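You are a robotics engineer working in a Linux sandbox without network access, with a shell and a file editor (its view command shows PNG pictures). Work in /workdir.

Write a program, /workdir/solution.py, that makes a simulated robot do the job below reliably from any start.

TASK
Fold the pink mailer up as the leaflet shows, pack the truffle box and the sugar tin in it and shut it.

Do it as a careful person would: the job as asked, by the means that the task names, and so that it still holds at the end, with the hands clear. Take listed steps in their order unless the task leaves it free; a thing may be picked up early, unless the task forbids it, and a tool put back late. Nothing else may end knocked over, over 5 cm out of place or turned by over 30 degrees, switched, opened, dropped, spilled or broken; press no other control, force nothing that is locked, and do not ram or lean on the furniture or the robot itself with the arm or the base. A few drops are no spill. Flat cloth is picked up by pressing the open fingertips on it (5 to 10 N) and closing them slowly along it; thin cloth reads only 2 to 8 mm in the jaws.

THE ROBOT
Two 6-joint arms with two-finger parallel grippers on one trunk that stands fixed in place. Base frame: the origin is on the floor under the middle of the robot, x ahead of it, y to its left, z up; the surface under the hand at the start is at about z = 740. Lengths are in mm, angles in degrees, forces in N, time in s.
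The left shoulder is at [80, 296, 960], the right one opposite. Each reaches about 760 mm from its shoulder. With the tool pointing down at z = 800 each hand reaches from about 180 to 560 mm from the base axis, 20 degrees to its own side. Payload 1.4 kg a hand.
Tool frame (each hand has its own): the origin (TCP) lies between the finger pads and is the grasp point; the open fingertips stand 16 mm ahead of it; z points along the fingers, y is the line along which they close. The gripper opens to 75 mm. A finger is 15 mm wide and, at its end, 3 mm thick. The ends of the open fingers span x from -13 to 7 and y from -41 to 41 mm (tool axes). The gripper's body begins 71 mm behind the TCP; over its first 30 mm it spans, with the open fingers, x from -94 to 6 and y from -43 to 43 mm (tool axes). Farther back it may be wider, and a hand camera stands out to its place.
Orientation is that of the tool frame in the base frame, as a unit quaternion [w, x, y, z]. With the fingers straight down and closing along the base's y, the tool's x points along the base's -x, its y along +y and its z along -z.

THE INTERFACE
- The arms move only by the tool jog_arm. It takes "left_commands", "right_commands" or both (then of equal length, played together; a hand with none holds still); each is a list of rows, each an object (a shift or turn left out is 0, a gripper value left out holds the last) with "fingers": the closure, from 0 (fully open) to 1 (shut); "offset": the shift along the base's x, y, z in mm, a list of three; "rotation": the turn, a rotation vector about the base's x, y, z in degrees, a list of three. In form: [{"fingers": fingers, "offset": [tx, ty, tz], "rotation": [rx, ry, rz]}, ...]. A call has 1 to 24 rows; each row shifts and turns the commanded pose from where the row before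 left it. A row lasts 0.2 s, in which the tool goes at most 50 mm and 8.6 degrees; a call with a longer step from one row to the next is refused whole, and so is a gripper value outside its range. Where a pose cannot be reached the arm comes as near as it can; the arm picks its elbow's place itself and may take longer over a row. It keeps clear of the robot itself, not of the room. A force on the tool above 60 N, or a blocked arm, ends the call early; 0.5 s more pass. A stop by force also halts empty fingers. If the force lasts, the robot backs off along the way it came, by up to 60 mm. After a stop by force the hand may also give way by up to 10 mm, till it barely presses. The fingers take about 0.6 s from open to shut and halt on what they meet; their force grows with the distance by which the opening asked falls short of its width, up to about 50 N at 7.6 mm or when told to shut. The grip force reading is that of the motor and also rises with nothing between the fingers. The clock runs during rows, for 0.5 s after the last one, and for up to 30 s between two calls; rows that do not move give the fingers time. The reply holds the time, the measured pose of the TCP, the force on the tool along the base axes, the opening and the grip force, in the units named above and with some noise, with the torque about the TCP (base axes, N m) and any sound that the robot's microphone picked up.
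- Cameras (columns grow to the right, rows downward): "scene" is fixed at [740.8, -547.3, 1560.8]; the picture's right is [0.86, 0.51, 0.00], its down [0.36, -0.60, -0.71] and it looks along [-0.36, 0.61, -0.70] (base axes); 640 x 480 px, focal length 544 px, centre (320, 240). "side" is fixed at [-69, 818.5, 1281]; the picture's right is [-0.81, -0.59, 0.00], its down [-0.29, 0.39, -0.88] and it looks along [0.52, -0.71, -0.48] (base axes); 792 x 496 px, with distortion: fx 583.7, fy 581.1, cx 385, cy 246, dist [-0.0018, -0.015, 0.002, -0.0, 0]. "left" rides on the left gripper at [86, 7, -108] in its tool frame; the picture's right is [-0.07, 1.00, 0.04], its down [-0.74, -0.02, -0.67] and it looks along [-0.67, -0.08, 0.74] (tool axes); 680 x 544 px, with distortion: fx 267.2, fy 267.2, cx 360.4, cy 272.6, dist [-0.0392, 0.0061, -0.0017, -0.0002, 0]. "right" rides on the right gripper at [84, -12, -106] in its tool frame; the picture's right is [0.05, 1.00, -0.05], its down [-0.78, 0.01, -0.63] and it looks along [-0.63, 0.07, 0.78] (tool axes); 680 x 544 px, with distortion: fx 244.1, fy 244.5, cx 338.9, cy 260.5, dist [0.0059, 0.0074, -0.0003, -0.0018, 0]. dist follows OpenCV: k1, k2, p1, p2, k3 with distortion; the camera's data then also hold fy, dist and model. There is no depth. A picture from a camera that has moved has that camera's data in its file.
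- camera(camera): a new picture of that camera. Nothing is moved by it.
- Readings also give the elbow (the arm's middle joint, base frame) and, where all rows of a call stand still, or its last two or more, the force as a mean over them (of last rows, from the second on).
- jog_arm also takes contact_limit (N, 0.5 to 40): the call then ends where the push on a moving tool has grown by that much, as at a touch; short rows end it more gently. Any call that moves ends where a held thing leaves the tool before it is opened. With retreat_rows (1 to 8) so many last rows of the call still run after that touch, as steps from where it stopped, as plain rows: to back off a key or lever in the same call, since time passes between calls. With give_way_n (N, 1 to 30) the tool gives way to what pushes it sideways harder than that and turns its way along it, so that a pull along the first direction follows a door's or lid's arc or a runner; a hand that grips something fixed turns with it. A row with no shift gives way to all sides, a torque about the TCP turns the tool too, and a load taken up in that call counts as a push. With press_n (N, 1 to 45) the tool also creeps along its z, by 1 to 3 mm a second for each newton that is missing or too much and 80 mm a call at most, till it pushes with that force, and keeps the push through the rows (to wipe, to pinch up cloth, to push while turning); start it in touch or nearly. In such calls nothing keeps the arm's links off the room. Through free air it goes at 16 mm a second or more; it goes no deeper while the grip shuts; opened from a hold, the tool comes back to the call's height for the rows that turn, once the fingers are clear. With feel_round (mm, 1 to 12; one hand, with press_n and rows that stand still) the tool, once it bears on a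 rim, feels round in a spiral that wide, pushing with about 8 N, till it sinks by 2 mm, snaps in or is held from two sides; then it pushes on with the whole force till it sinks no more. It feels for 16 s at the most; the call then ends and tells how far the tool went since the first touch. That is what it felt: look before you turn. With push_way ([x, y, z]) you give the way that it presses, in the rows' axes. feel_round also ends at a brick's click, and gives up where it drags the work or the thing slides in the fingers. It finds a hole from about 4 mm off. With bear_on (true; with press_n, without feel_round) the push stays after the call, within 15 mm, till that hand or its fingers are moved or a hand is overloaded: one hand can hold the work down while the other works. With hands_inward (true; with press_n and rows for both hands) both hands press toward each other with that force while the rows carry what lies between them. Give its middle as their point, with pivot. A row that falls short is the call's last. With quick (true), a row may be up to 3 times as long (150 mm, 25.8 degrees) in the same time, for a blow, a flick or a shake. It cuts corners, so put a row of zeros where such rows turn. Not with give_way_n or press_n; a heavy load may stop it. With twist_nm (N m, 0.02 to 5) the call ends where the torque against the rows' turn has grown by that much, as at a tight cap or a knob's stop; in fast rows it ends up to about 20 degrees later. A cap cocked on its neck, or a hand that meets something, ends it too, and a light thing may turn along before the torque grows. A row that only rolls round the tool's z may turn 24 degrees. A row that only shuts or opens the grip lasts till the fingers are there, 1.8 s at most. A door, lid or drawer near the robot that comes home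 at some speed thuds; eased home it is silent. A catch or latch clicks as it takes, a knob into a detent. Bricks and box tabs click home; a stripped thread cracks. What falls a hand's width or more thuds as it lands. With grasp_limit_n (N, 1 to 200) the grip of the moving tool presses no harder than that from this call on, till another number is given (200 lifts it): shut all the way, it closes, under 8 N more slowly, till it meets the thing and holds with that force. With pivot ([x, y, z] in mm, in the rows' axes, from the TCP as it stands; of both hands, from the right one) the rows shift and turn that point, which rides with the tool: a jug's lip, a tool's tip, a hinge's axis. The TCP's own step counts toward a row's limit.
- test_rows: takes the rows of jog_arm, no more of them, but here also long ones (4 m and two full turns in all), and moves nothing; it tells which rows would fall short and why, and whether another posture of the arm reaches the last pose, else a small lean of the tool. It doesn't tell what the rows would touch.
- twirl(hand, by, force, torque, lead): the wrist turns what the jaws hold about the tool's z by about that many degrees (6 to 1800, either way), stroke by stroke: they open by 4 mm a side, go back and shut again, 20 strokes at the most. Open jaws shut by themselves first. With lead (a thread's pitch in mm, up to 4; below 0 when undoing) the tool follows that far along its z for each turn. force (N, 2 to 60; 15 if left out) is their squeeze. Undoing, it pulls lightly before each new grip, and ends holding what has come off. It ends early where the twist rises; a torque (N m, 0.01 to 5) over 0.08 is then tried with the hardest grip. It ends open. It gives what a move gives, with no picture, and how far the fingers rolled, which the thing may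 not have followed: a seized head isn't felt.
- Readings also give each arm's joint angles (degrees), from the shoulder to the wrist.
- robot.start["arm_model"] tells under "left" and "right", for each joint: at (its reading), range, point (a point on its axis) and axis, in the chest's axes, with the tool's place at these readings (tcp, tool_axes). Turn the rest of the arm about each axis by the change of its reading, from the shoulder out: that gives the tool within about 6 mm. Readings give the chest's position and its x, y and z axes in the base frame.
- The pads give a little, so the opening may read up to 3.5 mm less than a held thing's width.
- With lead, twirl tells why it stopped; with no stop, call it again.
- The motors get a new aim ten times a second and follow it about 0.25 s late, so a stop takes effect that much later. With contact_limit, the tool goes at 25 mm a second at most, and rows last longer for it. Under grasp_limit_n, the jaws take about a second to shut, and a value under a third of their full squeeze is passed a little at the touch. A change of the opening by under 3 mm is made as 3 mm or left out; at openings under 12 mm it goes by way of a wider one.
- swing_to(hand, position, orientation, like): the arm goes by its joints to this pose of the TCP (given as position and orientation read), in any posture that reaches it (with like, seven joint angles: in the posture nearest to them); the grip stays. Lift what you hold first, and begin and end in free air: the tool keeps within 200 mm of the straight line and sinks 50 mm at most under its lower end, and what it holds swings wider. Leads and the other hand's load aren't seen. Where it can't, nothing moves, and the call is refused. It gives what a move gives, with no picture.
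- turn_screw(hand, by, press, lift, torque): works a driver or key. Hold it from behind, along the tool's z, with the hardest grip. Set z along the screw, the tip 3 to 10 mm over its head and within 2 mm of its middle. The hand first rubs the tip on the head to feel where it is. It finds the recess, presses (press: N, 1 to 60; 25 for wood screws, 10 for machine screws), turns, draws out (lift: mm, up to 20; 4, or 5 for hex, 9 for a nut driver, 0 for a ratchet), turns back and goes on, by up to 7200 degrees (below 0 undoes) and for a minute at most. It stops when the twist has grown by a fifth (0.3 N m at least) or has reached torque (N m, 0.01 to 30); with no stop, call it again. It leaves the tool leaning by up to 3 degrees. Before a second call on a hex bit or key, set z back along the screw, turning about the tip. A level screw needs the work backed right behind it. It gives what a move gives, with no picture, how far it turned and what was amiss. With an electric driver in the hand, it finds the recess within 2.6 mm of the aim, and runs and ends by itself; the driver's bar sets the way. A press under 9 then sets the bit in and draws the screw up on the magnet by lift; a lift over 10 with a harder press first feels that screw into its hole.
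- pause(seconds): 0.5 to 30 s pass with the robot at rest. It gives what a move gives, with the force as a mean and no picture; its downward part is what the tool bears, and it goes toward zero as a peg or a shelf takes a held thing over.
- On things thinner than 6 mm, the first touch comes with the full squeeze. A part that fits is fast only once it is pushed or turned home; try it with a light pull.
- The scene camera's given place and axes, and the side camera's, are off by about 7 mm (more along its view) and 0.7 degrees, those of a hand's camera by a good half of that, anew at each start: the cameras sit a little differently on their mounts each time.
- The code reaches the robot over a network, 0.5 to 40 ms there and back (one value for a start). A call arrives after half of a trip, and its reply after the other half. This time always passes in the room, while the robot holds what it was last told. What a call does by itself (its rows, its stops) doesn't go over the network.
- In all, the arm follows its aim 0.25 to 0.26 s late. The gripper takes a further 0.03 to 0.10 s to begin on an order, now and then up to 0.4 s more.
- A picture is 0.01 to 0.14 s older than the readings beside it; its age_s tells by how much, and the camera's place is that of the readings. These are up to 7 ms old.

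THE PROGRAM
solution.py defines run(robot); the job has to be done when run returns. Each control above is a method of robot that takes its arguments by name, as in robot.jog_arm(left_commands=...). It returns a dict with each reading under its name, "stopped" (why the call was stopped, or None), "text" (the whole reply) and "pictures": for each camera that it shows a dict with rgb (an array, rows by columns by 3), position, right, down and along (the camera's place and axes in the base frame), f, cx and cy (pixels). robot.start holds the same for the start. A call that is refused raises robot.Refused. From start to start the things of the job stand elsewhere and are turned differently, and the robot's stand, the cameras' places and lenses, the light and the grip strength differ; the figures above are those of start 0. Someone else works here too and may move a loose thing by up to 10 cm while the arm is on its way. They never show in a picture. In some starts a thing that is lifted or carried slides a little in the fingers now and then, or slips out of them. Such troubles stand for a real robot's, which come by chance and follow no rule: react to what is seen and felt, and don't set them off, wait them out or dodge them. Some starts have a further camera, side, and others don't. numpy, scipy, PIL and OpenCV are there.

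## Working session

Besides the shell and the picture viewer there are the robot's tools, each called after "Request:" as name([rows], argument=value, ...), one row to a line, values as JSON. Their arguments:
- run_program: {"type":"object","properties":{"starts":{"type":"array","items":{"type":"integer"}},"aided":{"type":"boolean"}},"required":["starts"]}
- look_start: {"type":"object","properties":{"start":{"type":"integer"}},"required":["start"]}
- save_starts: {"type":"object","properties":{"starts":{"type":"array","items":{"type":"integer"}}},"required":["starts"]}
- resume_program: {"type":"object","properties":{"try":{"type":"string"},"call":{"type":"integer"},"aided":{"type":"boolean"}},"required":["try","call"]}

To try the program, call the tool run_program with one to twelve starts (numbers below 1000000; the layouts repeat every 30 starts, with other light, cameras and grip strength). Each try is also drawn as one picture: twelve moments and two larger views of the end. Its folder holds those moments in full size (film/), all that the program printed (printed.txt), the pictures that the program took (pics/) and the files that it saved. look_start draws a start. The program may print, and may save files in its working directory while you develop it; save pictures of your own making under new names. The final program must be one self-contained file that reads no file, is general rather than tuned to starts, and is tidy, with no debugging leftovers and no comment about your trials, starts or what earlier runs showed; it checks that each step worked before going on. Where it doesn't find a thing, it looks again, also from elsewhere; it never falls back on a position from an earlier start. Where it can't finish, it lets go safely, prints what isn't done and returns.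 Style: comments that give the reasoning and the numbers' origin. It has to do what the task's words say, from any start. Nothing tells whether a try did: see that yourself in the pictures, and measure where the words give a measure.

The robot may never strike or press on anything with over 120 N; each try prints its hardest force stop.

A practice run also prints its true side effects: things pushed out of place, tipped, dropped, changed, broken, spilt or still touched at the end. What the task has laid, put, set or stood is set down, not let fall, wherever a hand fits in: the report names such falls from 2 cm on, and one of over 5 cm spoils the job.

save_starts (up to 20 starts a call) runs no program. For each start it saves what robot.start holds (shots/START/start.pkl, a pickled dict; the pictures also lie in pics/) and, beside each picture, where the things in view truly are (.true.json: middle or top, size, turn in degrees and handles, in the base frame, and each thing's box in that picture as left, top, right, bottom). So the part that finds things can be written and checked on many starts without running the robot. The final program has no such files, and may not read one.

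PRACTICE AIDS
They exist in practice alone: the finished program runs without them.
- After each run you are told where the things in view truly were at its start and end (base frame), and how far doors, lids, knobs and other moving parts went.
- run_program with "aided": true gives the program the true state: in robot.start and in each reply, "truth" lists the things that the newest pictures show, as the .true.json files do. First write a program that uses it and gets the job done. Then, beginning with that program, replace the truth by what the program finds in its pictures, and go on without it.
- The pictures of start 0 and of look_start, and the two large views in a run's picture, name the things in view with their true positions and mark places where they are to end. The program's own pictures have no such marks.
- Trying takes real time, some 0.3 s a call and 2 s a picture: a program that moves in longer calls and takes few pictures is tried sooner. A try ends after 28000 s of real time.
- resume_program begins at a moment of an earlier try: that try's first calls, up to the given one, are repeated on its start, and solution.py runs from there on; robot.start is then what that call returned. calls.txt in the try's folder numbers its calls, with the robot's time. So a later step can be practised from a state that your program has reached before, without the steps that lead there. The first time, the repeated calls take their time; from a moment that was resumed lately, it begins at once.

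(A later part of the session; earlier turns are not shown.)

```bash
cd /workdir; cat src/i_*.py
```

```text
# ------------------------------------------------------------------------------------------------
# Folding the tray.  The card keeps only a good half of any bend, somewhat more if it is held for some
# seconds.  So a flap that is to stand upright by itself has to be folded nearly flat first.
# ------------------------------------------------------------------------------------------------

HAND_OVER = 46  # the back wall's angle when it goes from one hand to the other


def crease_torque(mailer, name, angle):
    """About what it takes (N mm) to bend a crease to this angle, as felt by the arm.  A crease is springy
    up to where it was bent before, a fresh one for 8 degrees, and it softens as it is bent farther."""
    rest = max(mailer.angles[name], 0)
    strength = PANEL[name].crease_length * np.interp(angle, (45, 110), (1.8, 1.0)) * (0.6 if "inner" in name else 1)
    return strength * np.clip((angle - rest) / ((30 if "inner" in name else 8) + 0.85 * rest), 0, 1)


def side_angles(side, outer, top, inner):
    return {f"{side} outer wall": outer, f"{side} wall top": top, f"{side} inner wall": inner}


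def hook(mailer, arm, panel, tilt, pitch, way_round=1, gap=36):
    """Jaws that open across a crease on the table.  The aim's point is the tip of the outer finger's inner face."""
    homeward = way_round * panel.axis * np.sign(mailer.way(*panel.axis) @ (arm_root(arm.side) - mailer.middle))
    axes = mailer.axes @ tool_axes(heading(homeward), tilt * panel.away + pitch * homeward)
    at = vec(2 + min(pitch, 4.5), math.copysign(gap / 2, axes[:, 1] @ mailer.way(*panel.away)), 16)
    return Aim(mailer.middle, axes, gap, at)


def scoop_stroke(mailer, arm, name, last, across, pitch, push):
    """A fingertip pushes on the cut edge of a flat flap and lifts it by friction."""
    panel, stages = PANEL[name], []
    spot, finger = panel.spot(panel.length, across), hook(mailer, arm, panel, 6, pitch)
    for angle in np.r_[0:10:2.5, steps(10, last, 5)]:
        state = mailer.folded({name: angle})
        force = state.way(*(crease_torque(mailer, name, angle) / panel.length * EZ - push * panel.away), on=name)
        stages.append((finger.but(point=state.point(*spot, on=name), force=force), state))
    # The flap follows the finger back, instead of snapping.
    behind, rest = mailer.way(*panel.away), mailer.folded({name: last / 2})
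    back = [(aim.but(force=0.3 * aim.force), state) for aim, state in stages[::-2] if state.angles[name] > 0.6 * last]
    return [(stages[0][0].slack(8 * behind + 30 * EZ), mailer), *stages, *back,
            (finger.but(point=rest.point(*spot, on=name) + 10 * behind + 30 * EZ), rest)]


def fold_stroke(mailer, arm, name, last, across, pitch, tilt):
    """A finger gets behind the edge of a flap that stands off the table, and folds it over."""
    panel, stages = PANEL[name], []
    for angle in steps(mailer.angles[name], last, 8):
        state, finger = mailer.folded({name: angle}), hook(mailer, arm, panel, np.interp(angle, (40, 90), (tilt, 12)), pitch)
        depth = min(0.27, 0.6 * sin(min(angle, 90))) * panel.length
        normal = state.way(*EZ, on=name)
        # At first the flap's edge bears on the finger's face, later the fingertip on the flap's face.
        inward, push = (finger.axes[:, 2], finger.axes[:, 1]) if angle < 78 else (-state.way(*panel.away, on=name), normal)
        force = push / (push @ normal) * crease_torque(mailer, name, angle) / (panel.length - 8)
        stages.append((finger.but(point=state.point(*panel.spot(panel.length, across), on=name) + depth * inward,
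                                  force=force), state))
    # The flap follows the finger back, instead of snapping up.
    back = [(aim.slack(), state) for aim, state in stages[::-2] if state.angles[name] > 0.6 * last]
    behind = stages[0][0].slack(mailer.way(*panel.away) * 10)
    return [(behind.but(30 * EZ), mailer), (behind, mailer), *stages, *back, (back[-1][0].but(35 * EZ), back[-1][1])]


def holds_for(name):
    return partial(floor_holds, rows=(85, 40, 20)) if PANEL[name].parent == "back wall" else floor_holds


def scoop(rig, arm, name, last, acrosses, seconds):
    """Lifts a flat flap off the table.  That takes up to 3 N, so with a friction of 0.6 a push of 5 N.  From
    about 10 N on the soft fingertip rides up over the edge.  A further attempt tries another push."""
    push = (6.8, 8.4, 5.6, 10, 7.5)[rig.attempt % 5]
    plans = (partial(scoop_stroke, arm=arm, name=name, last=last, across=across, pitch=pitch, push=push)
             for pitch in (8, 0, 16, 24) for across in acrosses)
    start, at_edge, *aims = set_up(rig, arm, plans, [name], holds_for(name))
    highest = int(np.argmax([aim.point[2] for aim in aims[:-1]]))
    behind = rig.mailer.way(*PANEL[name].away)
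    # The fingertip sticks to the table, so it may only just touch it on its way to the edge.
    outside = at_edge.slack(5 * behind)
    work(rig, arm, start, outside.but(6 * EZ), outside.but(-1.5 * EZ), speed=12)
    floor = np.clip((arm.point - outside.point)[2] - 1.5, -4, 0) * EZ
    work(rig, arm, at_edge.but(floor, force=at_edge.force - 2.5 * EZ), speed=4, rest=2)
    show(rig, arm)
    found = floor + behind * np.clip((arm.point - at_edge.point) @ behind, -5, 1)
    drive(rig, arm, [aim.but(found) for aim in aims[:highest + 1]], 1, 1.5, speed=12)
    rig.robot.pause(seconds=seconds)
    work(rig, arm, *aims[highest + 1:], speed=20)
    finish_stroke(rig, arm, {name: 0.47 * last})


def fold_over(rig, arm, name, last, acrosses, seconds):
    """Folds a flap that stands off the table to the angle `last`, and keeps it there for a while."""
    plans = (partial(fold_stroke, arm=arm, name=name, last=last, across=across, pitch=pitch, tilt=tilt)
             for tilt in (12, 2) for pitch in (20, 35, 5) for across in acrosses[::-1])
    aims = set_up(rig, arm, plans, [name], holds_for(name))
    deepest = max(k for k, aim in enumerate(aims) if aim.force.any())
    work(rig, arm, *aims[:deepest + 1], speed=12)
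    # Beyond 135 degrees the front wall's ears meet the sides, and each degree takes about a newton more.
    # The push slants as far as the table's friction allows, or the fingertip would slide toward the crease.
    down = rig.mailer.way(*-EZ - 0.12 * PANEL[name].away)
    while (missing := last - rig.mailer.angle_to(name, arm.point)) > 1 and arm.aim.force[2] > -34:
        rig.move(arm, arm.aim.but(force=arm.aim.force + np.clip(missing, 2, 7) * down))
    rig.robot.pause(seconds=seconds)
    show(rig, arm); truth(rig, arm.side)
    work(rig, arm, *aims[deepest + 1:], speed=20)
    finish_stroke(rig, arm, {name: 0.6 * last} | {panel.name: -15 for panel in PANELS if panel.parent == name})


def crease_front_wall(rig, arm):
    """This bends both front ears backward alike, and the nearer one is the better seen."""
    fold_over(rig, arm, "front wall", 152, [x * arm.sign for x in (26, 50)], 6)
    rig.mailer = rig.mailer.bent(f"{rig.other(arm).side} front ear", rig.mailer.angles[f"{arm.side} front ear"])


def lift_back_ear(rig, arm):
    scoop(rig, arm, f"{arm.side} back ear", 50, [85], 1)


def crease_back_ear(rig, arm):
    fold_over(rig, arm, f"{arm.side} back ear", 148, [85], 5)


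def crease_side(rig, arm):
    scoop(rig, arm, f"{arm.side} inner wall", 66, [0, -15], 6)


def raise_stroke(mailer, side, last, steep, lean, slant):
    """Takes the inner wall by its faces and pulls the outer wall up by it, till the hand leans inward by `lean`.
    A `steep` hand stays above the things on the table; the shutting jaws bring the wall up to its slope."""
    outer, top, name = side_angles(side, 0, 0, 0)
    panel, fold = PANEL[name], mailer.angles[name]
    z, x = -panel.away * cos(slant) + EY * sin(slant), -EY * cos(slant) - panel.away * sin(slant)

    def stage(angle, gap, off=0, aside=0, pull=0):
        below = angle + mailer.angles[top]
        state = mailer.folded({outer: angle, name: np.clip(fold, steep - below, 90 + lean - below)})
        point = state.point(*panel.spot(42, 0) + (HALF_CARD - aside) * EZ - off * z, on=name)
        force = state.way(0, 0, pull * crease_torque(mailer, outer, angle) / (INNER_X - OUTER_X), on=outer)
        return Aim(point, state.frame(name)[:3, :3] @ np.c_[x, np.cross(z, x), z], gap, force=force), state

    first, rest = mailer.angles[outer], 0.58 * last
    aside = max(panel.length * sin(steep - first - mailer.bend(name)) - 27, 0)
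    return [stage(first, 70, 45, aside), stage(first, 70, 0, aside),
            *(stage(angle, 0, pull=1) for angle in steps(first, last, 6)),
            *(stage(angle, 0) for angle in steps(last - 8, rest, 8)), stage(rest, 36), stage(rest, 36), stage(rest, 36, 45)]


def raise_side(rig, arm):
    walls = list(side_angles(arm.side, 0, 0, 0))
    plans = (partial(raise_stroke, side=arm.side, last=88, steep=steep, lean=lean, slant=slant)
             for steep in (55, 68) for lean in (25, 15, 5) for slant in (10, 32))
    start, astride, *aims = set_up(rig, arm, plans, walls)
    highest = max(k for k, aim in enumerate(aims) if aim.force.any())
    rig.move(arm, start, astride, speed=15)
    rig.move(arm, aims[0], rest=3)
    drive(rig, arm, aims[:highest + 1], 3, 3)
    rig.robot.pause(seconds=6)
    work(rig, arm, *aims[highest + 1:])
    finish_stroke(rig, arm, {walls[0]: 49, walls[2]: rig.mailer.bend(walls[2])})


def turn_stroke(mailer, name, last, slant):
    """Takes an upright ear by its faces from above and turns it round its crease.  A pure twist does not
    tip the wall that it hangs on.  The wrist slants away from the crease."""
    panel = PANEL[name]
    z, x = EY * cos(slant) - panel.away * sin(slant), -panel.away * cos(slant) - EY * sin(slant)

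    def stage(angle, gap, off=0):
        state = mailer.folded({name: angle, panel.parent: min(mailer.angles[panel.parent], 92 if angle > 20 else 180)})
        axes = state.folded({name: max(angle, 0)}).frame(name)[:3, :3] @ np.c_[x, np.cross(z, x), z]
        return Aim(state.point(*panel.spot(40, -100) + HALF_CARD * EZ, on=name) - off * axes[:, 2], axes, gap), state

    # The wrist cannot turn much more than 150 degrees, so a flap that is bent backward is first pushed straight.
    first, rest = mailer.angles[name], 0.6 * last
    return [stage(first, 56, 50), stage(first, 56), stage(max(first, 0), 56),
            *(stage(angle, 0) for angle in np.r_[steps(max(first, 0), last, 7.5), steps(last, rest, 7.5)]),
            stage(rest, 24), stage(rest, 24), stage(rest, 24, 50)]


def crease_front_ear(rig, arm):
    name = f"{arm.side} front ear"
    plans = (partial(turn_stroke, name=name, last=150, slant=slant) for slant in (15, 22, 8, 0, 30))
    start, astride, straight, *aims = set_up(rig, arm, plans, [name], partial(floor_holds, columns=(70, 130)), [name])
    deepest = int(np.argmax([norm(rotvec_of(aim.axes @ start.axes.T)) for aim in aims]))
    rig.move(arm, start, astride, straight, speed=15)
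    rig.move(arm, aims[0], rest=3)
    work(rig, arm, *aims[:deepest + 1])
    rig.robot.pause(seconds=6)
    show(rig, arm); truth(rig, arm.side)
    work(rig, arm, *aims[deepest + 1:])
    finish_stroke(rig, arm, {"front wall": min(rig.mailer.angles["front wall"], 92), name: 88})


def ear_grip(mailer, side, spot, lean, gap, off=0):
    """A stage with the jaws on a back ear, while the hand leans toward the front."""
    ear, axes = f"{side} back ear", mailer.axes @ tool_axes(-90, (0, -lean))
    point = mailer.point(*PANEL[ear].spot(*spot) + HALF_CARD * EZ, on=ear)
    return Aim(point - off * axes[:, 2], axes, gap, PAD), mailer


def pulling(stage, y, torque):
    """The stage with the force that gives this torque about the crease at `y`."""
    aim, state = stage
    lever = np.cross(state.way(1, 0, 0), aim.point - state.point(0, y, 0))
    return aim.but(force=lever / (lever @ lever) * torque), state


def tip_stroke(mailer, side, slant):
    """Tips the whole blank up by a back ear, round the front wall's crease.  Its weight adds 100 N mm."""
    crease = mailer.point(0, -WALL_Y, 0)

    def stage(angle, gap, off=0, pull=0):
        tipped = Mailer(motion(np.r_[0, 0, 0, mailer.way(angle, 0, 0)], crease) @ mailer.pose, mailer.angles | {"front wall": angle})
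        return pulling(ear_grip(tipped, side, (41, 102), slant, gap, off), -WALL_Y, pull * (crease_torque(mailer, "front wall", angle) + 100))

    return [stage(0, 36, 45), stage(0, 36), *(stage(angle, 0, pull=1) for angle in steps(0, 40, 4)),
            *(stage(angle, 0) for angle in (30, 20, 10, 0)), stage(0, 30), stage(0, 30), stage(0, 30, 45)]


def lift_front_wall(rig, arm):
    """This crease is too long and stiff for a fingertip's friction.  So the wall is held down, and the rest lifted."""
    plans = (partial(tip_stroke, side=arm.side, slant=slant) for slant in (0, 8, 16, 24))
    start, astride, *aims = set_up(rig, arm, plans, [f"{arm.side} back ear"],
                                   partial(floor_holds, rows=(-92,), columns=(20, 45, 0, 60), gaps=(20,)))
    rig.move(arm, start, astride, speed=15)
    rig.move(arm, astride.but(gap=0), rest=3)
    drive(rig, arm, aims[:-7], 2, 2)
    rig.robot.pause(seconds=3)
    show(rig, arm); truth(rig, "scene")
    work(rig, arm, *aims[-7:-5])
    let_go(rig, rig.other(arm))
    rig.move(arm, *aims[-5:], speed=15)
    rig.mailer = rig.mailer.folded({"front wall": 18})
    look(rig, *rig.arms, creases=["front wall"])


def pull_stroke(mailer, side, slant):
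    """Turns the back wall half way up by an ear.  The grip's twist lifts the lid's weight and a little more.
    From farther back on the ear the camera would strike the front wall."""
    ear, first = f"{side} back ear", max(mailer.angles["back wall"], 0)
    grip = partial(ear_grip, side=side, spot=(41, 84))

    def stage(angle):
        state = mailer.folded({"back wall": angle, ear: np.interp(angle, (first, first + 20), (mailer.angles[ear], 90))})
        return pulling(grip(state, lean=slant + angle - first, gap=0), WALL_Y, 0.7 * crease_torque(mailer, "back wall", angle))

    return [grip(mailer, lean=slant, gap=36, off=45), grip(mailer, lean=slant, gap=36),
            *map(stage, steps(first, max(HAND_OVER, first + 4), 5))]


def take_over_stroke(mailer, side, slant):
    """High on the ear, so that the fingers will clear the front ear."""
    grip = partial(ear_grip, side=side, spot=(35, 106), lean=slant)
    return [grip(mailer, gap=36, off=45), grip(mailer, gap=36), grip(mailer.folded({f"{side} back ear": 90}), gap=0)]


def hold_back_wall(rig, arm, angle):
    """Turns the back wall to this angle by the ear in the jaws.  The hand then acts like a weight of 7 N that hangs
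    in front of the crease, which keeps the wall up and the tray down without any push along the table."""
    mailer, holds = rig.mailer, []
    for stage in steps(mailer.angles["back wall"], angle, 4):
        pose = motion(np.r_[0, 0, 0, mailer.way(stage - mailer.angles["back wall"], 0, 0)], mailer.point(0, WALL_Y, 0)) @ arm.aim.pose
        point = mailer.point(EAR_X * arm.sign, WALL_Y - np.interp(stage, (HAND_OVER, 88), (52, 38)), 45)
        holds.append(Aim(point, pose[:3, :3], 0, place(inverse(pose), point), -7 * EZ))
    rig.move(arm, *holds, speed=8)
    rig.mailer = mailer.folded({"back wall": angle, f"{arm.side} back ear": 90})
    free = holds[-1].slack().but(gap=30)
    arm.way_out = [free.but(gap=0), free, free, free.but(-50 * free.axes[:, 2])]
    show(rig, arm); truth(rig, "scene")


def raise_back_wall(rig, arm):
    """No hand can turn with the wall all the way, so the other one turns it half way and then hands it over.
    Leaves this hand holding it."""
    helper = rig.other(arm)
    plans = (partial(pull_stroke, side=helper.side, slant=slant) for slant in (0, 3, 6, 10, 14))
    start, astride, *aims = set_up(rig, helper, plans, [f"{helper.side} back ear"])
    rig.move(helper, start, astride, speed=15)
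    rig.move(helper, aims[0], rest=3)
    work(rig, helper, *aims, speed=10)
    show(rig, helper); truth(rig, "scene")
    rig.mailer = rig.mailer.folded({"back wall": max(HAND_OVER, rig.mailer.angles["back wall"] + 4)})
    hold_back_wall(rig, helper, rig.mailer.angles["back wall"])
    let_go(rig, arm)
    plans = (partial(take_over_stroke, side=arm.side, slant=slant) for slant in (2, 6, -2, 10))
    start, astride, grip = set_up(rig, arm, plans, [f"{arm.side} back ear"], creases=["back wall"])
    rig.move(arm, start, astride, speed=15)
    rig.move(arm, grip, rest=3)
    hold_back_wall(rig, arm, rig.mailer.angles["back wall"])
    let_go(rig, helper)
    rig.park(helper)
    # At 90 degrees the ear would stand on the base, and the wings be in the side walls' way.
    hold_back_wall(rig, arm, 88)
    # With the lid off the table there may be room for the tray at a better place.
    if not is_at(rig, goal := work_place(rig), 2):
        slide(rig, {arm: arm.aim}, moves_to(rig, goal))
        hold_back_wall(rig, arm, 88)


def plumb_stroke(mailer, side, lean):
    """Takes the front wall between the jaws for a moment, which leaves it at 88 degrees.  The side's top
    only fits if it stands between 86 (else the ear is too high) and 90."""
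    sign, state = SIDES[side], mailer.folded({"front wall": 88})
    axes = mailer.axes @ tool_axes(90 - 90 * sign, (lean * sign, -2))
    grip = Aim(state.point(55 * sign, -114, 0, on="front wall"), axes, 0, PAD)
    return [(grip.but(-40 * axes[:, 2], gap=36), mailer), (grip.but(gap=36), mailer), (grip, state)]


def plumb_walls(rig, arm):
    plans = (partial(plumb_stroke, side=arm.side, lean=lean) for lean in (10, 16, 22, 30))
    start, astride, grip = set_up(rig, arm, plans, ["front wall"], creases=["back wall"])
    debug("back wall", rig.mailer.angles["back wall"]); truth(rig, "scene")
    for _ in range(3):
        if abs(rig.mailer.angles["back wall"] - 87.5) < 2:
            break
        hold_back_wall(rig, rig.other(arm), 88)
        look(rig, arm, creases=["back wall"])
        debug("back wall", rig.mailer.angles["back wall"]); truth(rig, "scene")
    rig.move(arm, start, astride, grip, speed=15, rest=2)
    rig.move(arm, astride, astride, start)
    rig.mailer = rig.mailer.folded({"front wall": min(rig.mailer.angles["front wall"], 88)})


def roll_stroke(mailer, side, across, slant):
    """One finger pushes a side up till it leans on the front and back walls, and wipes it over the ears.
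    With the other finger behind the outer wall the hand then rolls the inner wall down."""
    walls = list(side_angles(side, 0, 0, 0))
    sign, first, panel = SIDES[side], vec(*(mailer.angles[wall] for wall in walls)), PANEL[walls[2]]

    def stage(angles, off=(0, 0)):
        state, fold = mailer.folded(side_angles(side, *angles)), angles[1] + angles[2]
        # Far from the creases the push would fold them before the outer wall is up.
        radius, lean = np.interp(fold, (50, 130, 160), (22, 38, 52)), np.interp(sum(angles), (80, 190, 255), (35, 28, 0))
        late = np.clip((fold - 70) / 70, 0, 1)
        point = state.point(*panel.spot(radius + off[0], across + (6 - across) * late) - off[1] * EZ, on=panel.name)
        behind = OUTER_X + HALF_CARD + np.interp(fold, (80, 100, 130), (25, 0, 2))
        gap = min(OPEN, (behind - sign * place(inverse(mailer.pose), point)[0]) / cos(lean)) if fold > 75 else OPEN
        push = np.interp(angles[1] - first[1], (0, 12), (0, 125)) / (radius + 5) * np.interp(fold, (110, 140), (1, 0))
        force = state.way(*push * (EZ + 0.4 * panel.away), on=panel.name) - 2 * late * EZ
        axes = mailer.axes @ rot_y(sign * lean) @ tool_axes(-90, (0, -slant - (40 - slant) * late))
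        return Aim(point, axes, gap, (6, sign * gap / 2, 16), force), state

    corners = [*np.maximum.accumulate([first, (90, first[1] + 6, first[2] + 12), (90, 16, 66), (90, 16, 130)]), (90, 55, 125)]
    return [stage(first, (70, 18)), stage(first, (0, 18)), stage(first),
            *(stage(angles) for leg in zip(corners, corners[1:]) for angles in steps(*leg, 8)[1:])]


def roll_side(rig, arm):
    plans = (partial(roll_stroke, side=arm.side, across=across, slant=slant) for across in (20, 14) for slant in (42, 45))
    aims = set_up(rig, arm, plans, side_panels(arm.side), wall_holds, [f"{arm.side} outer wall"])
    work(rig, arm, *aims, aims[-1].but(gap=0, at=aims[-1].at * vec(1, 0, 1) + arm.sign * ROLLED_WALL / 2 * EY), speed=16, rest=2)
    show(rig, arm); truth(rig, arm.side)
    rig.mailer = rig.mailer.folded(side_angles(arm.side, 90, 90, 90))


def palm_press(rig, arm, force, cant):
    """The palm presses on the rolled wall.  Shut jaws would take the load off it, so they are ajar and canted:
    a push that acts farther in makes the inner fingertip, 60 mm lower, hold the inner wall with the force
    `cant`.  Some forward push keeps the commanded hand away from the robot's body."""
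    grip = wall_grip(rig.mailer, arm.side, 14, lean=-4)
    point = rig.mailer.point((87 - 60 * cant / force) * arm.sign, -38, WALL_HEIGHT)
    options = (Aim(point, grip.axes, grip.gap, place(inverse(grip.pose), point),
                   force * rig.mailer.way(-0.3 * share * arm.sign, share, -1)) for share in steps(0.1, 0.3, 0.02))
    return choose(options, lambda aim: [arm.shape_at(aim)[2]], enough=2)


def latch_side(rig, arm):
    """The roll leaves the wall's top steep and the tabs short of their slots.  It takes some 40 N on the top
    to make both click home."""
    if arm.gap > 14:  # The top has folded first, and the tabs stand on the base.  It must be free to rise.
        rig.move(arm, arm.aim.but(gap=34), wall_grip(rig.mailer, arm.side, 34, 7), speed=8)
        rig.move(arm, wall_grip(rig.mailer, arm.side, 0, 7), rest=4)
        show(rig, arm); truth(rig, arm.side)
    if not 5 < arm.gap < 15:
        raise Trouble(f"the {arm.side} wall has not rolled in")
    heard, astride = rig.clicks, wall_grip(rig.mailer, arm.side, 14)
    rig.move(arm, astride.but(6 * EZ), astride.but(force=-8 * EZ), speed=5, rest=1)
    for force, cant in ((44, 13), (48, 17), (48, 10), (50, 22), (50, 14)):
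        rig.move(arm, wall_grip(rig.mailer, arm.side, 0).but(force=-8 * EZ), rest=2)
        truth(rig, arm.side)
        rig.move(arm, palm_press(rig, arm, 10, 10), rest=2)
        rig.move(arm, palm_press(rig, arm, force, cant), speed=15, rest=6)
        show(rig, arm); truth(rig, arm.side)
        if rig.clicks < heard + 2:
            rig.move(arm, *(palm_press(rig, arm, force, less) for less in np.linspace(cant, 0, 23)))
            show(rig, arm); truth(rig, arm.side)
        rig.move(arm, astride.but(force=-8 * EZ))
        if rig.clicks >= heard + 2:
            break
    free = wall_grip(rig.mailer, arm.side, 0).but(gap=44)
    rig.move(arm, astride, free, free.but(10 * EZ), free.but(70 * EZ - 30 * free.axes[:, 2]))
    if rig.clicks < heard + 2:
        raise Trouble(f"the tabs of the {arm.side} wall did not click")
    rig.latched.append(arm.side)


def astride_stroke(mailer, side):
    grip = wall_grip(mailer, side, 44, 8)
    return [(grip.but(70 * EZ - 30 * grip.axes[:, 2]), mailer), (grip, mailer)]


def close_side(rig, arm):
    """Until one side is closed, the other hand has to keep the back wall up."""
    holder = rig.other(arm)
    if rig.mailer.bend(f"{arm.side} inner wall") > 155:
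        holds = wall_holds if rig.latched else floor_holds
        rig.move(arm, *set_up(rig, arm, [partial(astride_stroke, side=arm.side)], side_panels(arm.side), holds))
    else:
        if not rig.latched:
            raise_back_wall(rig, holder)
            plumb_walls(rig, arm)
        roll_side(rig, arm)
    latch_side(rig, arm)
    if holder.side in rig.latched:  # Now that the walls are square, the first side's top can be pressed level.
        rig.move(holder, palm_press(rig, holder, 12, 4), palm_press(rig, holder, 30, 4), speed=15, rest=4)
    rig.mailer = rig.mailer.folded(dict.fromkeys(["front wall", "back wall", *side_panels(arm.side)], 90))
    finish_stroke(rig, arm, {"lid": 0})
```

```bash
cd /workdir; cat src/f_*.py; cat dev/ed.py; cat dev/fin.py; cat dev/mk.sh; cat dev/sm.sh; cat dev/e.py
```

```text
# ------------------------------------------------------------------------------------------------
# Seeing the goods, and what else is on the table.
# ------------------------------------------------------------------------------------------------

BOX, TIN = "truffle box", "sugar tin"
USUAL_SIZE = {BOX: vec(105, 46, 22), TIN: vec(52.5, 52.5, 19)}  # from pictures; they vary by up to 9 %
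COMPASS = vec(*((cos(angle), sin(angle)) for angle in range(0, 360, 15)))


class Good:
    """The box or the tin, with its frame in the middle of its underside."""

    def __init__(self, name, size, pose):
        self.name, self.size, self.pose = name, size, pose
        rim = (COMPASS if name == TIN else COMPASS / np.abs(COMPASS).max(1, keepdims=True)) * size[:2] / 2
        self.corners = place(pose, [(*point, z) for z in (0, size[2]) for point in rim])
        self.middle = place(pose, size[2] / 2 * EZ)

    def carried(self, change):
        return Good(self.name, self.size, change @ self.pose)


def outlines_of(mask):
    outlines = cv2.findContours(mask, cv2.RETR_EXTERNAL, cv2.CHAIN_APPROX_SIMPLE)[0]
    return [outline[:, 0] for outline in outlines if cv2.contourArea(outline) > 25]


def blobs(view, name):
    """Outlines of what is dark brown, for the box, or golden, for the tin."""
    red, green, blue = np.moveaxis(view.rgb, -1, 0)
    if name == BOX:
        brown = (red < 0.68) & (red > 1.06 * blue + 0.025) & (green > 0.94 * blue) & (red > 1.04 * green)
        # Wood is a yellower brown.  With and without it, one outline fits even if the box lies by a board.
        masks = (cv2.morphologyEx(cv2.medianBlur(mask.astype(np.uint8), 3), cv2.MORPH_CLOSE, disc(2))
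                 for mask in (brown, brown & (green - blue < 0.6 * (red - green) + 0.01)))
        # Thin lines of that colour also run along the card's edges.
        return [outline for mask in masks for outline in outlines_of(
            cv2.morphologyEx(cv2.drawContours(mask, outlines_of(mask), -1, 1, -1), cv2.MORPH_OPEN, disc(3)))]
    # The rim behind the white label is thin and pale: it counts where it joins strong gold.
    yellowness = (1 - blue / green) * (red > 0.4) * (green > 0.55 * red) * (green < 1.02 * red)
    labels = cv2.connectedComponents(cv2.morphologyEx((yellowness > 0.1).astype(np.uint8), cv2.MORPH_CLOSE, disc(1)))[1]
    return outlines_of(np.isin(labels, np.unique(labels[yellowness > 0.33])).astype(np.uint8))


def fit_good(view, outline, guess, doubt):
    """Shifts, turns and scales a good, each by about its doubt, to fit an outline.
    Gives the good and its miss as a share of the outline's size."""
    def changed(x):
        return Good(guess.name, guess.size * (1 + x[6] * doubt[6]), guess.pose @ motion(x[:6] * doubt[:6], np.zeros(3)))

    seen = (outline @ COMPASS.T).max(0) + 0.5
    fit = least_squares(lambda x: np.r_[(view.pixels(changed(x).corners) @ COMPASS.T).max(0) - seen, x],
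                        np.zeros(7), max_nfev=12)
    return changed(fit.x), norm(fit.fun[:-7]) / math.sqrt(len(COMPASS)) / seen.mean()


def sightings(view, name, level):
    """What could be this good in a view, lying at this height, each with its miss.  The box may lie on its side."""
    for outline in blobs(view, name):
        on_top = view.on_level(outline, level + USUAL_SIZE[name][2] / 2)
        middle, sides, yaw = cv2.minAreaRect(on_top[:, :2].astype(np.float32))
        if 0.7 < max(sides) / USUAL_SIZE[name][0] < 2.2 and min(sides) > 18 and 150 < middle[0] < 900:
            pose = pose_of(rot_z(yaw + 90 * (sides[1] > sides[0])), (*middle, level))
            for size in [USUAL_SIZE[name], USUAL_SIZE[name][[0, 2, 1]]][:1 + (name == BOX)]:
                good, miss = fit_good(view, outline, Good(name, size, pose), vec(20, 20, 0.01, 0.01, 0.01, 20, 0.1))
                if miss < 0.05 and 0.86 < good.size[0] / size[0] < 1.16:
                    yield good, miss
                    break


def find_good(views, name, level):
    """The sighting that most views agree with, or None.  A near view and a close fit count most."""
    found = [(good, 1 / ((miss + 0.02) * norm(view.eye - good.middle)))
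             for view in views for good, miss in sightings(view, name, level)]
    scores = [own + sum(weight for other, weight in found if norm(other.middle - good.middle) < 20) for good, own in found]
    return found[int(np.argmax(scores))][0] if found else None


class Surroundings:
    """The table's front edge and the things that stand on it, other than the mailer and the goods.  Only what
    lies in the table's plane comes out in the same place when all views are projected on it."""

    def __init__(self, views, mailer, goods):
        self.level = mailer.middle[2] - HALF_CARD
        points = map_points(self.level)
        bare = mailer.distance(points.reshape(-1, 3)).reshape(MAP_SHAPE) > 10
        layers = []
        for view in views:
            hidden, pixels = view.hidden.copy(), view.pixels(points)
            for good in goods:
                cv2.fillConvexPoly(hidden, cv2.convexHull(view.pixels(1.4 * good.corners - 0.4 * good.middle).astype(int)), 1)
            rgb = np.dstack([sample(channel, pixels) for channel in np.moveaxis(view.rgb, -1, 0)])
            rgb[(sample(hidden, pixels, 1) > 0.5) | ~bare] = np.nan
            layers.append([np.ptp(rgb, axis=-1) / rgb.max(-1), *np.gradient(np.log(rgb[..., 1]))])
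        colourful, *slopes = np.ma.median(np.ma.masked_invalid(layers), 0).filled(0)

        things = cv2.morphologyEx((colourful > 0.25).astype(np.uint8), cv2.MORPH_OPEN, disc(1))
        self.edge, self.inward = self.front_edge(points, np.dstack(slopes) * (cv2.dilate(things, disc(2)) == 0)[..., None])
        things = cv2.dilate(things * (self.inside(points) > 8), disc(1))
        # The leaflet's white foot shows only as a long edge that comes near its coloured drawings.
        edges = (np.hypot(*slopes) > 0.05) & (self.inside(points) > 250)
        _, labels, sizes, _ = cv2.connectedComponentsWithStats(cv2.dilate(edges.astype(np.uint8), disc(1)))
        near = np.unique(labels[edges & (cv2.dilate(things, disc(20)) > 0)])
        things |= edges & np.isin(labels, near[sizes[near, cv2.CC_STAT_WIDTH] * MAP_CELL > 150])
        for good in goods:
            things[cdist(points.reshape(-1, 3), good.corners).min(1).reshape(MAP_SHAPE) < 22] = 0
        slim = things * (1 - cv2.dilate(cv2.erode(things, disc(6)), disc(11)))
        self.clear, self.clear_of_slim = (cv2.distanceTransform(1 - mask, cv2.DIST_L2, 5) * MAP_CELL for mask in (things, slim))

    @staticmethod
    def front_edge(points, slopes):
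        """The straight line across the robot's front along which brightness changes most."""
        best = (-1, None, None)
        for angle in steps(-36, 36, 0.4):
            inward = vec(cos(angle), sin(angle), 0)
            across = np.abs(slopes @ inward[:2]) - np.abs(slopes @ vec(-inward[1], inward[0]))
            votes, lines = np.histogram(points @ inward / inward[0], 90, (100, 460), weights=np.clip(across, -0.02, 0.02))
            best = max(best, (votes.max(), lines[votes.argmax() + 1] * inward[0], inward), key=lambda entry: entry[0])
        return best[1:]

    def inside(self, points):
        """How far points lie behind the table's front edge."""
        return points @ self.inward - self.edge

    def distance(self, points, slim=False):
        """How far points are from the nearest thing, seen from above."""
        cells = ((points[..., :2] - MAP_CORNER) / MAP_CELL)[..., ::-1]
        return sample(self.clear_of_slim if slim else self.clear, cells, 100) - MAP_CELL / 2

    def room(self, points):
        """Their distance in space.  Apart from the leaflet, which leans away, the slim things are up to 65 mm
        high and the broad ones up to 50."""
        return np.min([np.hypot(np.maximum(self.distance(points, slim), 0), np.maximum(points[:, 2] - self.level - height, 0))
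                       for slim, height in ((False, 50), (True, 65))], 0)


def sub(f,*pairs):
    import glob
    f=glob.glob('/workdir/src/%s*'%f)[0] if '/' not in f else f; s=open(f).read()
    for a,b in zip(pairs[::2],pairs[1::2]):
        if isinstance(a,tuple):
            i=s.index(a[0]); j=s.index(a[1],i) if a[1] else len(s); s=s[:i]+b+s[j:]
        else:
            assert s.count(a)==1,(s.count(a),a); s=s.replace(a,b)
    open(f,'w').write(s)
import glob,re
s='\n\n\n'.join(open(f).read().strip('\n') for f in sorted(glob.glob('/workdir/src/*.py')))+'\n'
s=re.sub(r'(?m)^ *(if [^:\n]*: )?(debug|note|show|truth|explain|explain_travel)\(.*\n','',s)
s=re.sub(r'(?s)    @property\n    def push\(self\):.*?\n\n','',s,1)
open('/workdir/solution.py','w').write(s); compile(s,'s','exec')
print(len(s.split('\n')),[l for l in s.split('\n') if re.search(r'debug|truth|CHUNK|show\(|note\(|\.push\b',l)])
#!/bin/bash
cd /workdir; cat src/*.py dev/harness.py dev/seq.py dev/e.py > solution.py; python -m py_compile solution.py
#!/bin/bash
# sm.sh RUN : troubles and last truth of each try
for r in /workdir/runs/$1*; do echo "-- ${r##*/} $(tail -1 $r/cks.txt)"; awk '/^==/{s=$0} /TROUBLE|^moved/{print s,"|",$0} /^== .* [1-9]$/{print}' $r/log.txt | cut -c1-170 | head -${2:-8}; grep TRUE $r/log.txt | tail -1 | cut -c1-150; done
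def main(robot): go(Rig(Wrap(robot)))
```

```bash
cd /workdir/dev; cat use.py; cat harness.py; cat seq.py
```

```text
import glob,pickle,json,sys,time
exec(compile(''.join(open(f).read() for f in sorted(glob.glob('/workdir/src/*.py'))),'/workdir/dev/all.py','exec'))
open('/workdir/dev/all.py','w').write(''.join(open(f).read() for f in sorted(glob.glob('/workdir/src/*.py'))))
np.set_printoptions(precision=1,suppress=True,linewidth=200)
def things(s):
    T={}
    for f in sorted(glob.glob(f'/workdir/shots/{s}/pics/*.true.json')):
        for t in json.load(open(f))['things']: T[t['name']]=t
    return T
def start(s): return pickle.load(open(f'/workdir/shots/{s}/start.pkl','rb'))
def load(f):
    p=json.load(open(f.replace('.png','.json'))); p['rgb']=cv2.imread(f)[...,::-1].copy(); return p
def sheet(ims,cols,out='/workdir/dev/m.png'):
    h=max(i.shape[0] for i in ims); w=max(i.shape[1] for i in ims); S=np.zeros((h*-(-len(ims)//cols),w*cols,3),np.uint8)
    for k,i in enumerate(ims): S[k//cols*h:,k%cols*w:][:i.shape[0],:i.shape[1]]=i if i.ndim==3 else i[...,None]
    cv2.imwrite(out,S[...,::-1])
exec(open('/workdir/dev/harness.py').read())
exec(open('/workdir/dev/seq.py').read())
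# ---- development harness (not part of the final program) ----
import pickle, os, time, traceback
np.set_printoptions(precision=1,suppress=True,linewidth=200)
SHORT={p.name:''.join(w[0] for w in p.name.split()) for p in PANELS}
class Wrap:
    def __init__(s,robot,n=0): s.r=robot; s.start=robot.start; s.Refused=robot.Refused; s.n=n; s.truth={}; s.pics=[]; s.t=0
    def __getattr__(s,k):
        def f(**kw):
            s.n+=1; r=getattr(s.r,k)(**kw); s.t=r.get('t',s.t)
            if k=='camera': s.truth.update({t['name']:t for t in r.get('truth') or []}); s.pic=r['pictures'][kw['camera']]
            for l in r['text'].split('\n'):
                if not l.startswith(('left_','right_','chest','t:')): open('texts.txt','a').write('%d %s\n'%(s.n,l[:300]))
                if re.search('sound|short|click|heard|thud|microph',l): debug('  #%d'%s.n,l[:200])
            return r
        return f
QUIET=()
FMT='%s=%.0f'
def angs(d): return ' '.join(FMT%(SHORT[k],v) for k,v in d.items() if abs(v)>.7 and SHORT[k] not in QUIET)
def truth(rig,*cams,tag='',use=False,keep=False):
    R=rig.robot
    if R.start.get('truth') is None: return {}
    if cams and not keep: R.truth={}
    for c in cams: R.camera(camera=c); cv2.imwrite('p%03d_%s.jpg'%(R.n,c),np.asarray(R.pic['rgb'],np.uint8)[...,::-1])
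    m=R.truth.get('pink mailer'); A={p.name:R.truth['pink mailer '+p.name]['now'] for p in PANELS[1:] if 'pink mailer '+p.name in R.truth}
    if m: debug('  #%d TRUE'%R.n,tag,[int(v) for v in m['centre']],int(m['yaw']),m['tilt'] or '',angs(A))
    if use: rig.mailer=rig.mailer.folded(A)
    return A
def show(rig,arm,tag=''):
    M=rig.mailer; debug('  #%d'%rig.robot.n,tag,arm.side[0],place(inverse(M.pose),arm.point),'err',M.axes.T@(arm.point-arm.aim.point),'push',M.axes.T@arm.push,'w',arm.gap)
_look=look
def tangles(R): return {p.name:R.truth['pink mailer '+p.name]['now'] for p in PANELS[1:] if 'pink mailer '+p.name in R.truth}
def look(rig,*arms,**kw):
    R=rig.robot; R.truth={}; guess=rig.mailer; got=[]
    def spy(f):
        def g(a):
            v=f(a); got.append(({**R.pic,'rgb':cv2.imencode('.png',np.asarray(R.pic['rgb'],np.uint8),[cv2.IMWRITE_PNG_COMPRESSION,1])[1]},getattr(a,'side',None),v.pose,v.anchor,np.packbits(v.hidden))); return v
        return g
    rig.view,rig.fixed_view=spy(rig.view),spy(rig.fixed_view); r=0
    try: r=_look(rig,*arms,**kw)
    finally:
        del rig.view,rig.fixed_view
        pickle.dump(dict(views=got,pose=guess.pose,angles=guess.angles,kw=kw,truth=R.truth,out=(rig.mailer.pose,rig.mailer.angles)),open('look%03d.pkl'%R.n,'wb'))
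        M=rig.mailer; T=M.folded(tangles(R))
        debug('#%d look'%R.n,''.join(a.side[0] for a in arms),M.middle[:2],'%.1f'%heading(M.axes[:,0]),*['%s=%.0f'%(SHORT[k],M.bend(k))+('(%+.0f)'%(M.bend(k)-T.bend(k)) if R.truth else '') for k in kw.get('creases') or {}])
    return r
def pack_state(o):
    if isinstance(o,(list,tuple)): return type(o)(pack_state(x) for x in o)
    if isinstance(o,dict): return {k:pack_state(v) for k,v in o.items()}
    if type(o).__name__ in globals() and hasattr(o,'__dict__'): return {'__cls':type(o).__name__,**{k:pack_state(v) for k,v in o.__dict__.items() if k not in('robot','arms','shapes')}}
    return o
def unpack_state(o):
    if isinstance(o,(list,tuple)): return type(o)(unpack_state(x) for x in o)
    if isinstance(o,dict):
        d={k:unpack_state(v) for k,v in o.items() if k!='__cls'}
        if '__cls' not in o: return d
        x=object.__new__(globals()[o['__cls']]); x.__dict__.update(d)
        if o['__cls']=='Aim': x.shapes={}
        if o['__cls']=='Mailer': x.__init__(x.pose,x.angles)
        return x
    return o
def save(rig,name):
    pickle.dump((rig.robot.n,pack_state(rig)),open('ck_%s.pkl'%name,'wb')); open('cks.txt','a').write('%s %d %.0f\n'%(name,rig.robot.n,rig.robot.t))
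def restore(robot,run,name):
    import glob
    n,st=pickle.load(open(glob.glob('/workdir/runs/%s/ck_%s.pkl'%(run+'*'*(run[-1]!='/'),name))[0],'rb')); rig=unpack_state(st); rig.arms=[rig.left,rig.right]
    for a in rig.arms: a.__dict__.setdefault('load',None)
    for k,v in dict(surroundings=None,goods={},packed={},dropped={},latched=[],attempt=0,felt_lid=0,fixed_poses={}).items(): rig.__dict__.setdefault(k,v)
    if rig.surroundings: rig.surroundings.__dict__.setdefault('clear_of_slim',rig.surroundings.clear+200)
    if robot: rig.robot=Wrap(robot,n)
    return rig
VERBOSE=False
def debug(*a):
    t=re.sub(' +',' ',' '.join(str({k:v for k,v in x.items() if isinstance(v,(int,float,str))} if isinstance(x,dict) else x) for x in a)).replace('[ ','[')
    open('log.txt','a').write(t+'\n')
    if VERBOSE: print(t)
def note(*a): open('notes.txt','a').write(' '.join(str({k:v for k,v in x.items() if isinstance(v,(int,float,str))} if isinstance(x,dict) else x) for x in a)+'\n')
_Step=Step.__init__
def _si(s,text,action,is_done,creases=()):
    def act():
        rig=action.args[0]; name=''.join(w[0] for w in text.split() if w!='the'); debug('==',text,rig.attempt)
        try: action()
        finally:
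            if rig.robot.start.get('truth') is not None: truth(rig,'scene',keep=True)
        save(rig,name+(str(rig.attempt) if rig.attempt else ''))
        if not is_done(): print('not done:',text,angs({k:rig.mailer.angles[k] for k in creases}))
        if name==UNTIL: raise SystemExit(0)
    _Step(s,text,act,is_done,creases)
Step.__init__=_si; UNTIL=None
_survey=survey
def survey(rig):
    if rig.surroundings is None: _survey(rig); save(rig,'cal')
def go(rig):
    for a in rig.arms: a.read(rig.robot.start)
    global Rig; R0=Rig; Rig=lambda robot:rig
    try: _run(rig.robot)
    finally: Rig=R0
_Tr=Trouble.__init__
def _ti(s,t): _Tr(s,t); debug('TROUBLE',t,*[f.name for f in traceback.extract_stack()[-7:-1]])
Trouble.__init__=_ti
def bname(i):
    n=len(FINGER_BALLS)
    if i<FINGERS: return 'f(%d,%d)'%(FINGER_BALLS[i%n,0],FINGER_BALLS[i%n,2])
    if i<GRIPPER: return 'h(%d,%d)'%(HAND_BALLS[i-FINGERS,0],HAND_BALLS[i-FINGERS,2])
    return 'link%d'%(i-len(RADII))
def why(rig,aims,M=None,touching=(),lim=10):
    M=M or rig.mailer; out=[]; sh=[a.shape_at(b) for a,b in aims.items()]
    for (c,told,own),al,(a,aim) in zip(sh,(touching,()),aims.items()):
        s=a.side[0]; w=a.joints_for(aim); out+=[(own,s+' own %s'%np.round(w[0]+w[1]).astype(int))]
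        d=(c[:,2]-RADII)[FINGERS:]-rig.table-8; out+=[(d.min(),s+' table '+bname(d.argmin()+FINGERS))]
        for p in PANELS:
            d=M.distance(c,[n for n in PANEL if n!=p.name])-RADII; d[FINGERS:]-=3; d[:FINGERS]*=2
            if p.name in [*M.lying(),*al]: d[:FINGERS]=99
            out+=[(d.min(),s+' %s %s'%(SHORT[p.name],bname(d.argmin())))]
    if len(sh)==2:
        for k in (0,1):
            d=cdist(sh[0][k],sh[1][k])-RADII-RADII[:,None]-(3,22)[k]
            if k: d[:GRIPPER,:GRIPPER]=99
            i,j=np.unravel_index(d.argmin(),d.shape); out+=[(d.min(),'arms %s %s'%(bname(i),bname(j)))]
    return '; '.join('%.0f %s'%o for o in sorted(out)[:3] if o[0]<lim)
def whys(rig,arm,stroke,touching,hold=None,lim=8):
    last=None
    for i,(aim,st) in enumerate(stroke):
        w=why(rig,{arm:aim,**({rig.other(arm):hold} if hold else {})},st,touching,lim)
        if w and w!=last: print(' ',i,w)
        last=w
def explain(room,option):
    import sys
    f=sys._getframe(2).f_locals; debug('   room %.0f'%room,sys._getframe(2).f_code.co_name)
    if 'holder' not in f: return
    rig,arm=f['rig'],f['arm']
    if option is None: return
    plan,_,above,hold=option; W=[(why(rig,{arm:aim,rig.other(arm):braced(hold,aim)},st,f['touching'],6),i) for i,(aim,st) in enumerate(plan(rig.mailer))]
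    W+=[(why(rig,{arm:aim,rig.other(arm):above},st,f['touching'],6),'above') for aim,st in coarse_first(plan(rig.mailer))[:2]]
    W=[(w,str(i)) for w,i in W]
    debug('  ',min(((int(w.split()[0]),i,w) for w,i in W if w),default='')[1:],place(inverse(rig.mailer.pose),hold.point)[:2],rig.mailer.axes.T@hold.axes[:,2]*10)
def explain_travel(rig,arm,best,a,b):
    if best[1] is None: return debug('   travel: none',a,b)
    o=rig.other(arm); r=[rig.room(arm,x,o.aim) for x in best[1]]; i=int(np.argmin(r))
    debug('   travel %s %.0f ends %.0f %.0f at %d/%d'%(arm.side[0],best[0],a,b,i,len(r)),why(rig,{arm:best[1][i],o:o.aim},None,(),max(r[i]+3,3)))
_run=run
def run(robot):
    try: main(robot)
    except Exception as e: print('FAIL',repr(e),[(f.name,f.lineno) for f in traceback.extract_tb(e.__traceback__)][2:]); raise SystemExit(1)
CHUNK=0
_work=work
def work(rig,arm,*aims,**o):
    if len(aims)<10 or not CHUNK: return _work(rig,arm,*aims,**o)
    for i in range(0,len(aims),CHUNK):
        _work(rig,arm,*aims[i:i+CHUNK],**o); show(rig,arm); truth(rig,arm.side,*CAMS)
CAMS=()
_View=View.__init__
def _vi(s,p): _View(s,p); s.pic=p
View.__init__=_vi
def dump_views(name,views,**extra):
    pickle.dump(dict(views=[({**v.pic,'rgb':cv2.imencode('.png',np.asarray(v.pic['rgb'],np.uint8))[1]},getattr(v,'side',None),v.pose,v.anchor,np.packbits(v.hidden)) for v in views],**extra),open(name,'wb'))
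def load_views(f):
    d=pickle.load(open(f,'rb')); V=[]
    for p,side,pose,anchor,hid in d['views']:
        v=View({**p,'rgb':cv2.imdecode(p['rgb'],1)}); v.side,v.pose,v.anchor=side,pose,anchor; v.hidden=np.unpackbits(hid)[:v.hidden.size].reshape(v.hidden.shape)
        v.doubt=vec(1.5,1.5,1.5,.35,.35,.35) if side else vec(1,1,1,.3,.3,.2)
        V.append(v)
    return V,d
def seen(rig,arm,tag=''):
    "true tool pose relative to the mailer, from the hand's picture"
    v=rig.view(arm); v.doubt=v.doubt*4; M=rig.mailer.folded({p.name:rig.robot.truth['pink mailer '+p.name]['now'] for p in PANELS[1:] if 'pink mailer '+p.name in rig.robot.truth})
    s=[fit_mailer([v],M,.01) for _ in range(2)][-1][1]; T=inverse(M.pose)@v.pose@inverse(arm.calibration.mount(v.mount)); A=inverse(M.pose)@arm.aim.pose
    print('  #%d'%rig.robot.n,tag,'seen',place(T,arm.aim.at),'rot',change_between(A,T)[3:],'%.2f'%s,'est',place(inverse(M.pose),arm.point),'push',M.axes.T@arm.push,angs(M.angles))
def seen(rig,arm,tag='',_s=seen):
    c=arm.correction; _s(rig,arm,tag); arm.correction=c
def auto(robot,*cands):
    "restores the checkpoint whose arms stand as the robot's do now"
    import glob
    best=None
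    for c in cands:
        for f in glob.glob('/workdir/runs/%s*/ck_%s.pkl'%tuple(c.split(':'))):
            rig=restore(robot,f.split('/')[-2]+'/../'+f.split('/')[-2],f.split('ck_')[-1][:-4]) if 0 else None
            n,st=pickle.load(open(f,'rb')); d=sum(norm(st[s]['reading'][:3,3]-robot.start[s+'_position']) for s in SIDES)
            if best is None or d<best[0]: best=(d,f)
    assert best[0]<6,best
    return restore(robot,best[1].split('/')[-2]+'/',best[1].split('ck_')[-1][:-4])
```

```bash
cd /workdir; ls runs/117_start17 | head -50; grep -h "^load" runs/11[3-7]*/log.txt | head -60
```

```text
calls.txt
ck_cal.pkl
ck_cls.pkl
ck_crs.pkl
ck_ffw.pkl
ck_flbe.pkl
ck_flfe.pkl
ck_fllw.pkl
ck_frbe.pkl
ck_frfe.pkl
ck_frlw.pkl
ck_ftf.pkl
ck_lfw.pkl
ck_llbe.pkl
ck_lliw.pkl
ck_lrbe.pkl
ck_lriw.pkl
ck_phl.pkl
ck_pst1.pkl
ck_ptb.pkl
ck_rlow.pkl
ck_rrow.pkl
ck_til.pkl
cks.txt
film
film.png
log.txt
look074.pkl
look080.pkl
look084.pkl
look096.pkl
look101.pkl
look112.pkl
look118.pkl
look130.pkl
look135.pkl
look146.pkl
look152.pkl
look167.pkl
look173.pkl
look187.pkl
look194.pkl
look206.pkl
look213.pkl
look225.pkl
look231.pkl
look243.pkl
look249.pkl
look261.pkl
look267.pkl
load [1. -1.3 11.4] [-0.3 -0.4 11.6] 0.012503711278631433
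load [2.3 0.7 7.7] [2.8 0.5 9. ] 0.008415109509577929
load [-0.4 2.1 10.5] [-0.4 0. 10.5] 0.05
load [2.5 3.3 7.2] [4.8 -0.4 9.2] 0.01245050014886324
load [0.7 0.1 8.5] [1.9 0.3 10.3] 0.036331762586695786
load [-0.1 -1.1 8.3] [-0.4 -0.1 9.2] 0.0164787328784074
load [-0.5 0.1 9.9] [-0.3 0.3 9.1] 0.01633275851781895
load [0.3 -1. 8.6] [0.2 -0.4 9.1] 0.015727476618265644
load [2.4 -0.1 10.6] [2.4 0. 10.6] 0.05
load [-0.7 0.5 9. ] [4.6 -0.5 7.3] 0.045045146971285054
load [0.1 -0.2 10.4] [0.5 0.1 9.3] 0.015126070999347275
load [0.3 1.3 8.1] [0.3 -0. 8.1] 0.05
load [1.1 0.8 9.5] [1.9 0.2 8.5] 0.02408983571489011
load [-0.9 2.1 8.1] [-2.3 -0.4 13.4] 0.00951270093354578
load [-1.4 1.5 7.3] [-23.3 -1.1 25.1] 0.030536835786603957
load [0.5 1.1 8.7] [0.5 -0. 8.7] 0.05
load [-0.6 0.5 9.2] [-1. 1.3 9.3] 0.013053617030426432
load [-0.9 -0.3 10.4] [-0.9 0. 10.4] 0.05
load [0.7 0.5 8.6] [-0. 0.3 9.2] 0.009609457411918912
load [0.2 -0.6 7.9] [-0.8 1.3 7.3] 0.0184954924512409
load [-0.5 0.8 8.8] [-0.5 0. 8.8] 0.05
load [-2.7 0.6 8.5] [-4.4 0.9 9.7] 0.01314933564631305
load [0.3 0.3 8.6] [0.3 -0. 8.6] 0.05
load [-0.3 0.7 7.9] [-1.5 0.3 7.7] 0.020629592305167806
load [1.7 0.3 9.3] [1.7 0. 9.3] 0.05
load [-0. -0.7 9.3] [-0.4 -0.3 10.8] 0.01374785077569069
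load [1.7 1.2 8. ] [0.6 -1. 2.2] 0.04533144346965663
load [2.4 -1.1 9.9] [2.4 -0. 9.9] 0.05
```

```bash
cd /workdir; grep -n -B12 -A14 "^load.*-23.3" runs/117_start17/log.txt | cut -c1-170; ls runs/117_start17/pics | wc -l; ls runs/117_start17/pics | tail -5; grep -n "" runs/117_start17/calls.txt | sed -n 1,3p | cut -c1-200
```

```text
143-#376 look lr [424.4 -6. ] -92.8 l=-1(+0)
144- #377 TRUE [436, -8, 748] -93 lfe=90 lbe=90 low=90 lwt=94 liw=86 rfe=90 rbe=90 row=90 rwt=91 riw=88 rlw=1
145-== pack the truffle box 0
146-truffle box [515.8 280.2 756.5] [512.4 284.1 760.8] [105.1 46.1 22. ]
147- #380 l [-295.3 72.6 10.2] err [-1.2 -0.9 -0.8] push [-0.1 -0.3 0.3] w 72.3
148-width 48.6
149- room 2 set_up
150- ('7', '2 l fw f(-4,-48); 4 r rwt f(5,14); 6 r riw f(5,14)') [89. -22.] [-8.2 0. -5.7]
151- travel l -1 ends 27 17 at 45/46 17 arms f(-82,-58) f(-82,-58)
152-#387 look lr [425.2 -7.3] -92.9
153- #388 near r [88.9 -21.6 77.3] err [-0.1 0.4 0.1] push [0. -0.1 -0. ] w 43.9
154- #389 hold r [88.7 -22.9 71.4] err [-0.4 -0.5 1.4] push [-0.1 -0. -18.6] w 43.9
155:load [-1.4 1.5 7.3] [-23.3 -1.1 25.1] 0.030536835786603957
156- #391 l [-4.9 11.2 13.5] err [-4.9 -6.8 -6.6] push [-0.2 -0.2 -0.1] w 48.6
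157- #392 TRUE [436, -8, 749] -93 fw=89 bw=89 lfe=90 lbe=90 low=90 lwt=94 liw=86 rfe=90 rbe=90 row=90 rwt=91 riw=88
158- #394 TRUE [435, -7, 749] -92 fw=89 bw=89 lfe=90 lbe=90 low=90 lwt=93 liw=86 rfe=90 rbe=90 row=90 rwt=91 riw=88
159- #395 l [0.9 6.7 15. ] err [0.9 2.8 5. ] push [-0.1 1.6 -0.8] w 0.0
160-#399 look lr [424.8 -6.6] -92.3
161- #400 TRUE [436, -7, 748] -93 fw=89 bw=89 lfe=90 lwt=93 liw=86 rfe=90 rbe=90 row=90 rwt=91 riw=88 rlw=1
162-== pack the sugar tin 0
163-sugar tin [603. -312.5 759.7] [602.8 -312. 759.7] [54.8 54.8 19.8]
164- #404 r [298.8 187.3 9.4] err [0.8 -2.8 -1.6] push [0. -0.4 0.9] w 74.9
165-width 53.6
166- room 2 set_up
167- ('3', '2 r fw f(-4,-48); 4 l lwt f(5,14); 6 l liw f(5,14)') [-89. -22.] [8.2 0. -5.7]
168-#411 look rl [425.2 -4.7] -92.3
169- #412 near l [-88.3 -22.5 77.7] err [0.7 -0.5 0.5] push [-0.5 -0.2 0.4] w 43.6
452
626_right.png
627_scene.json
627_scene.png
628_scene.json
628_scene.png
1:1 0.0 s camera
2:2 0.1 s camera
3:3 0.1 s camera
```

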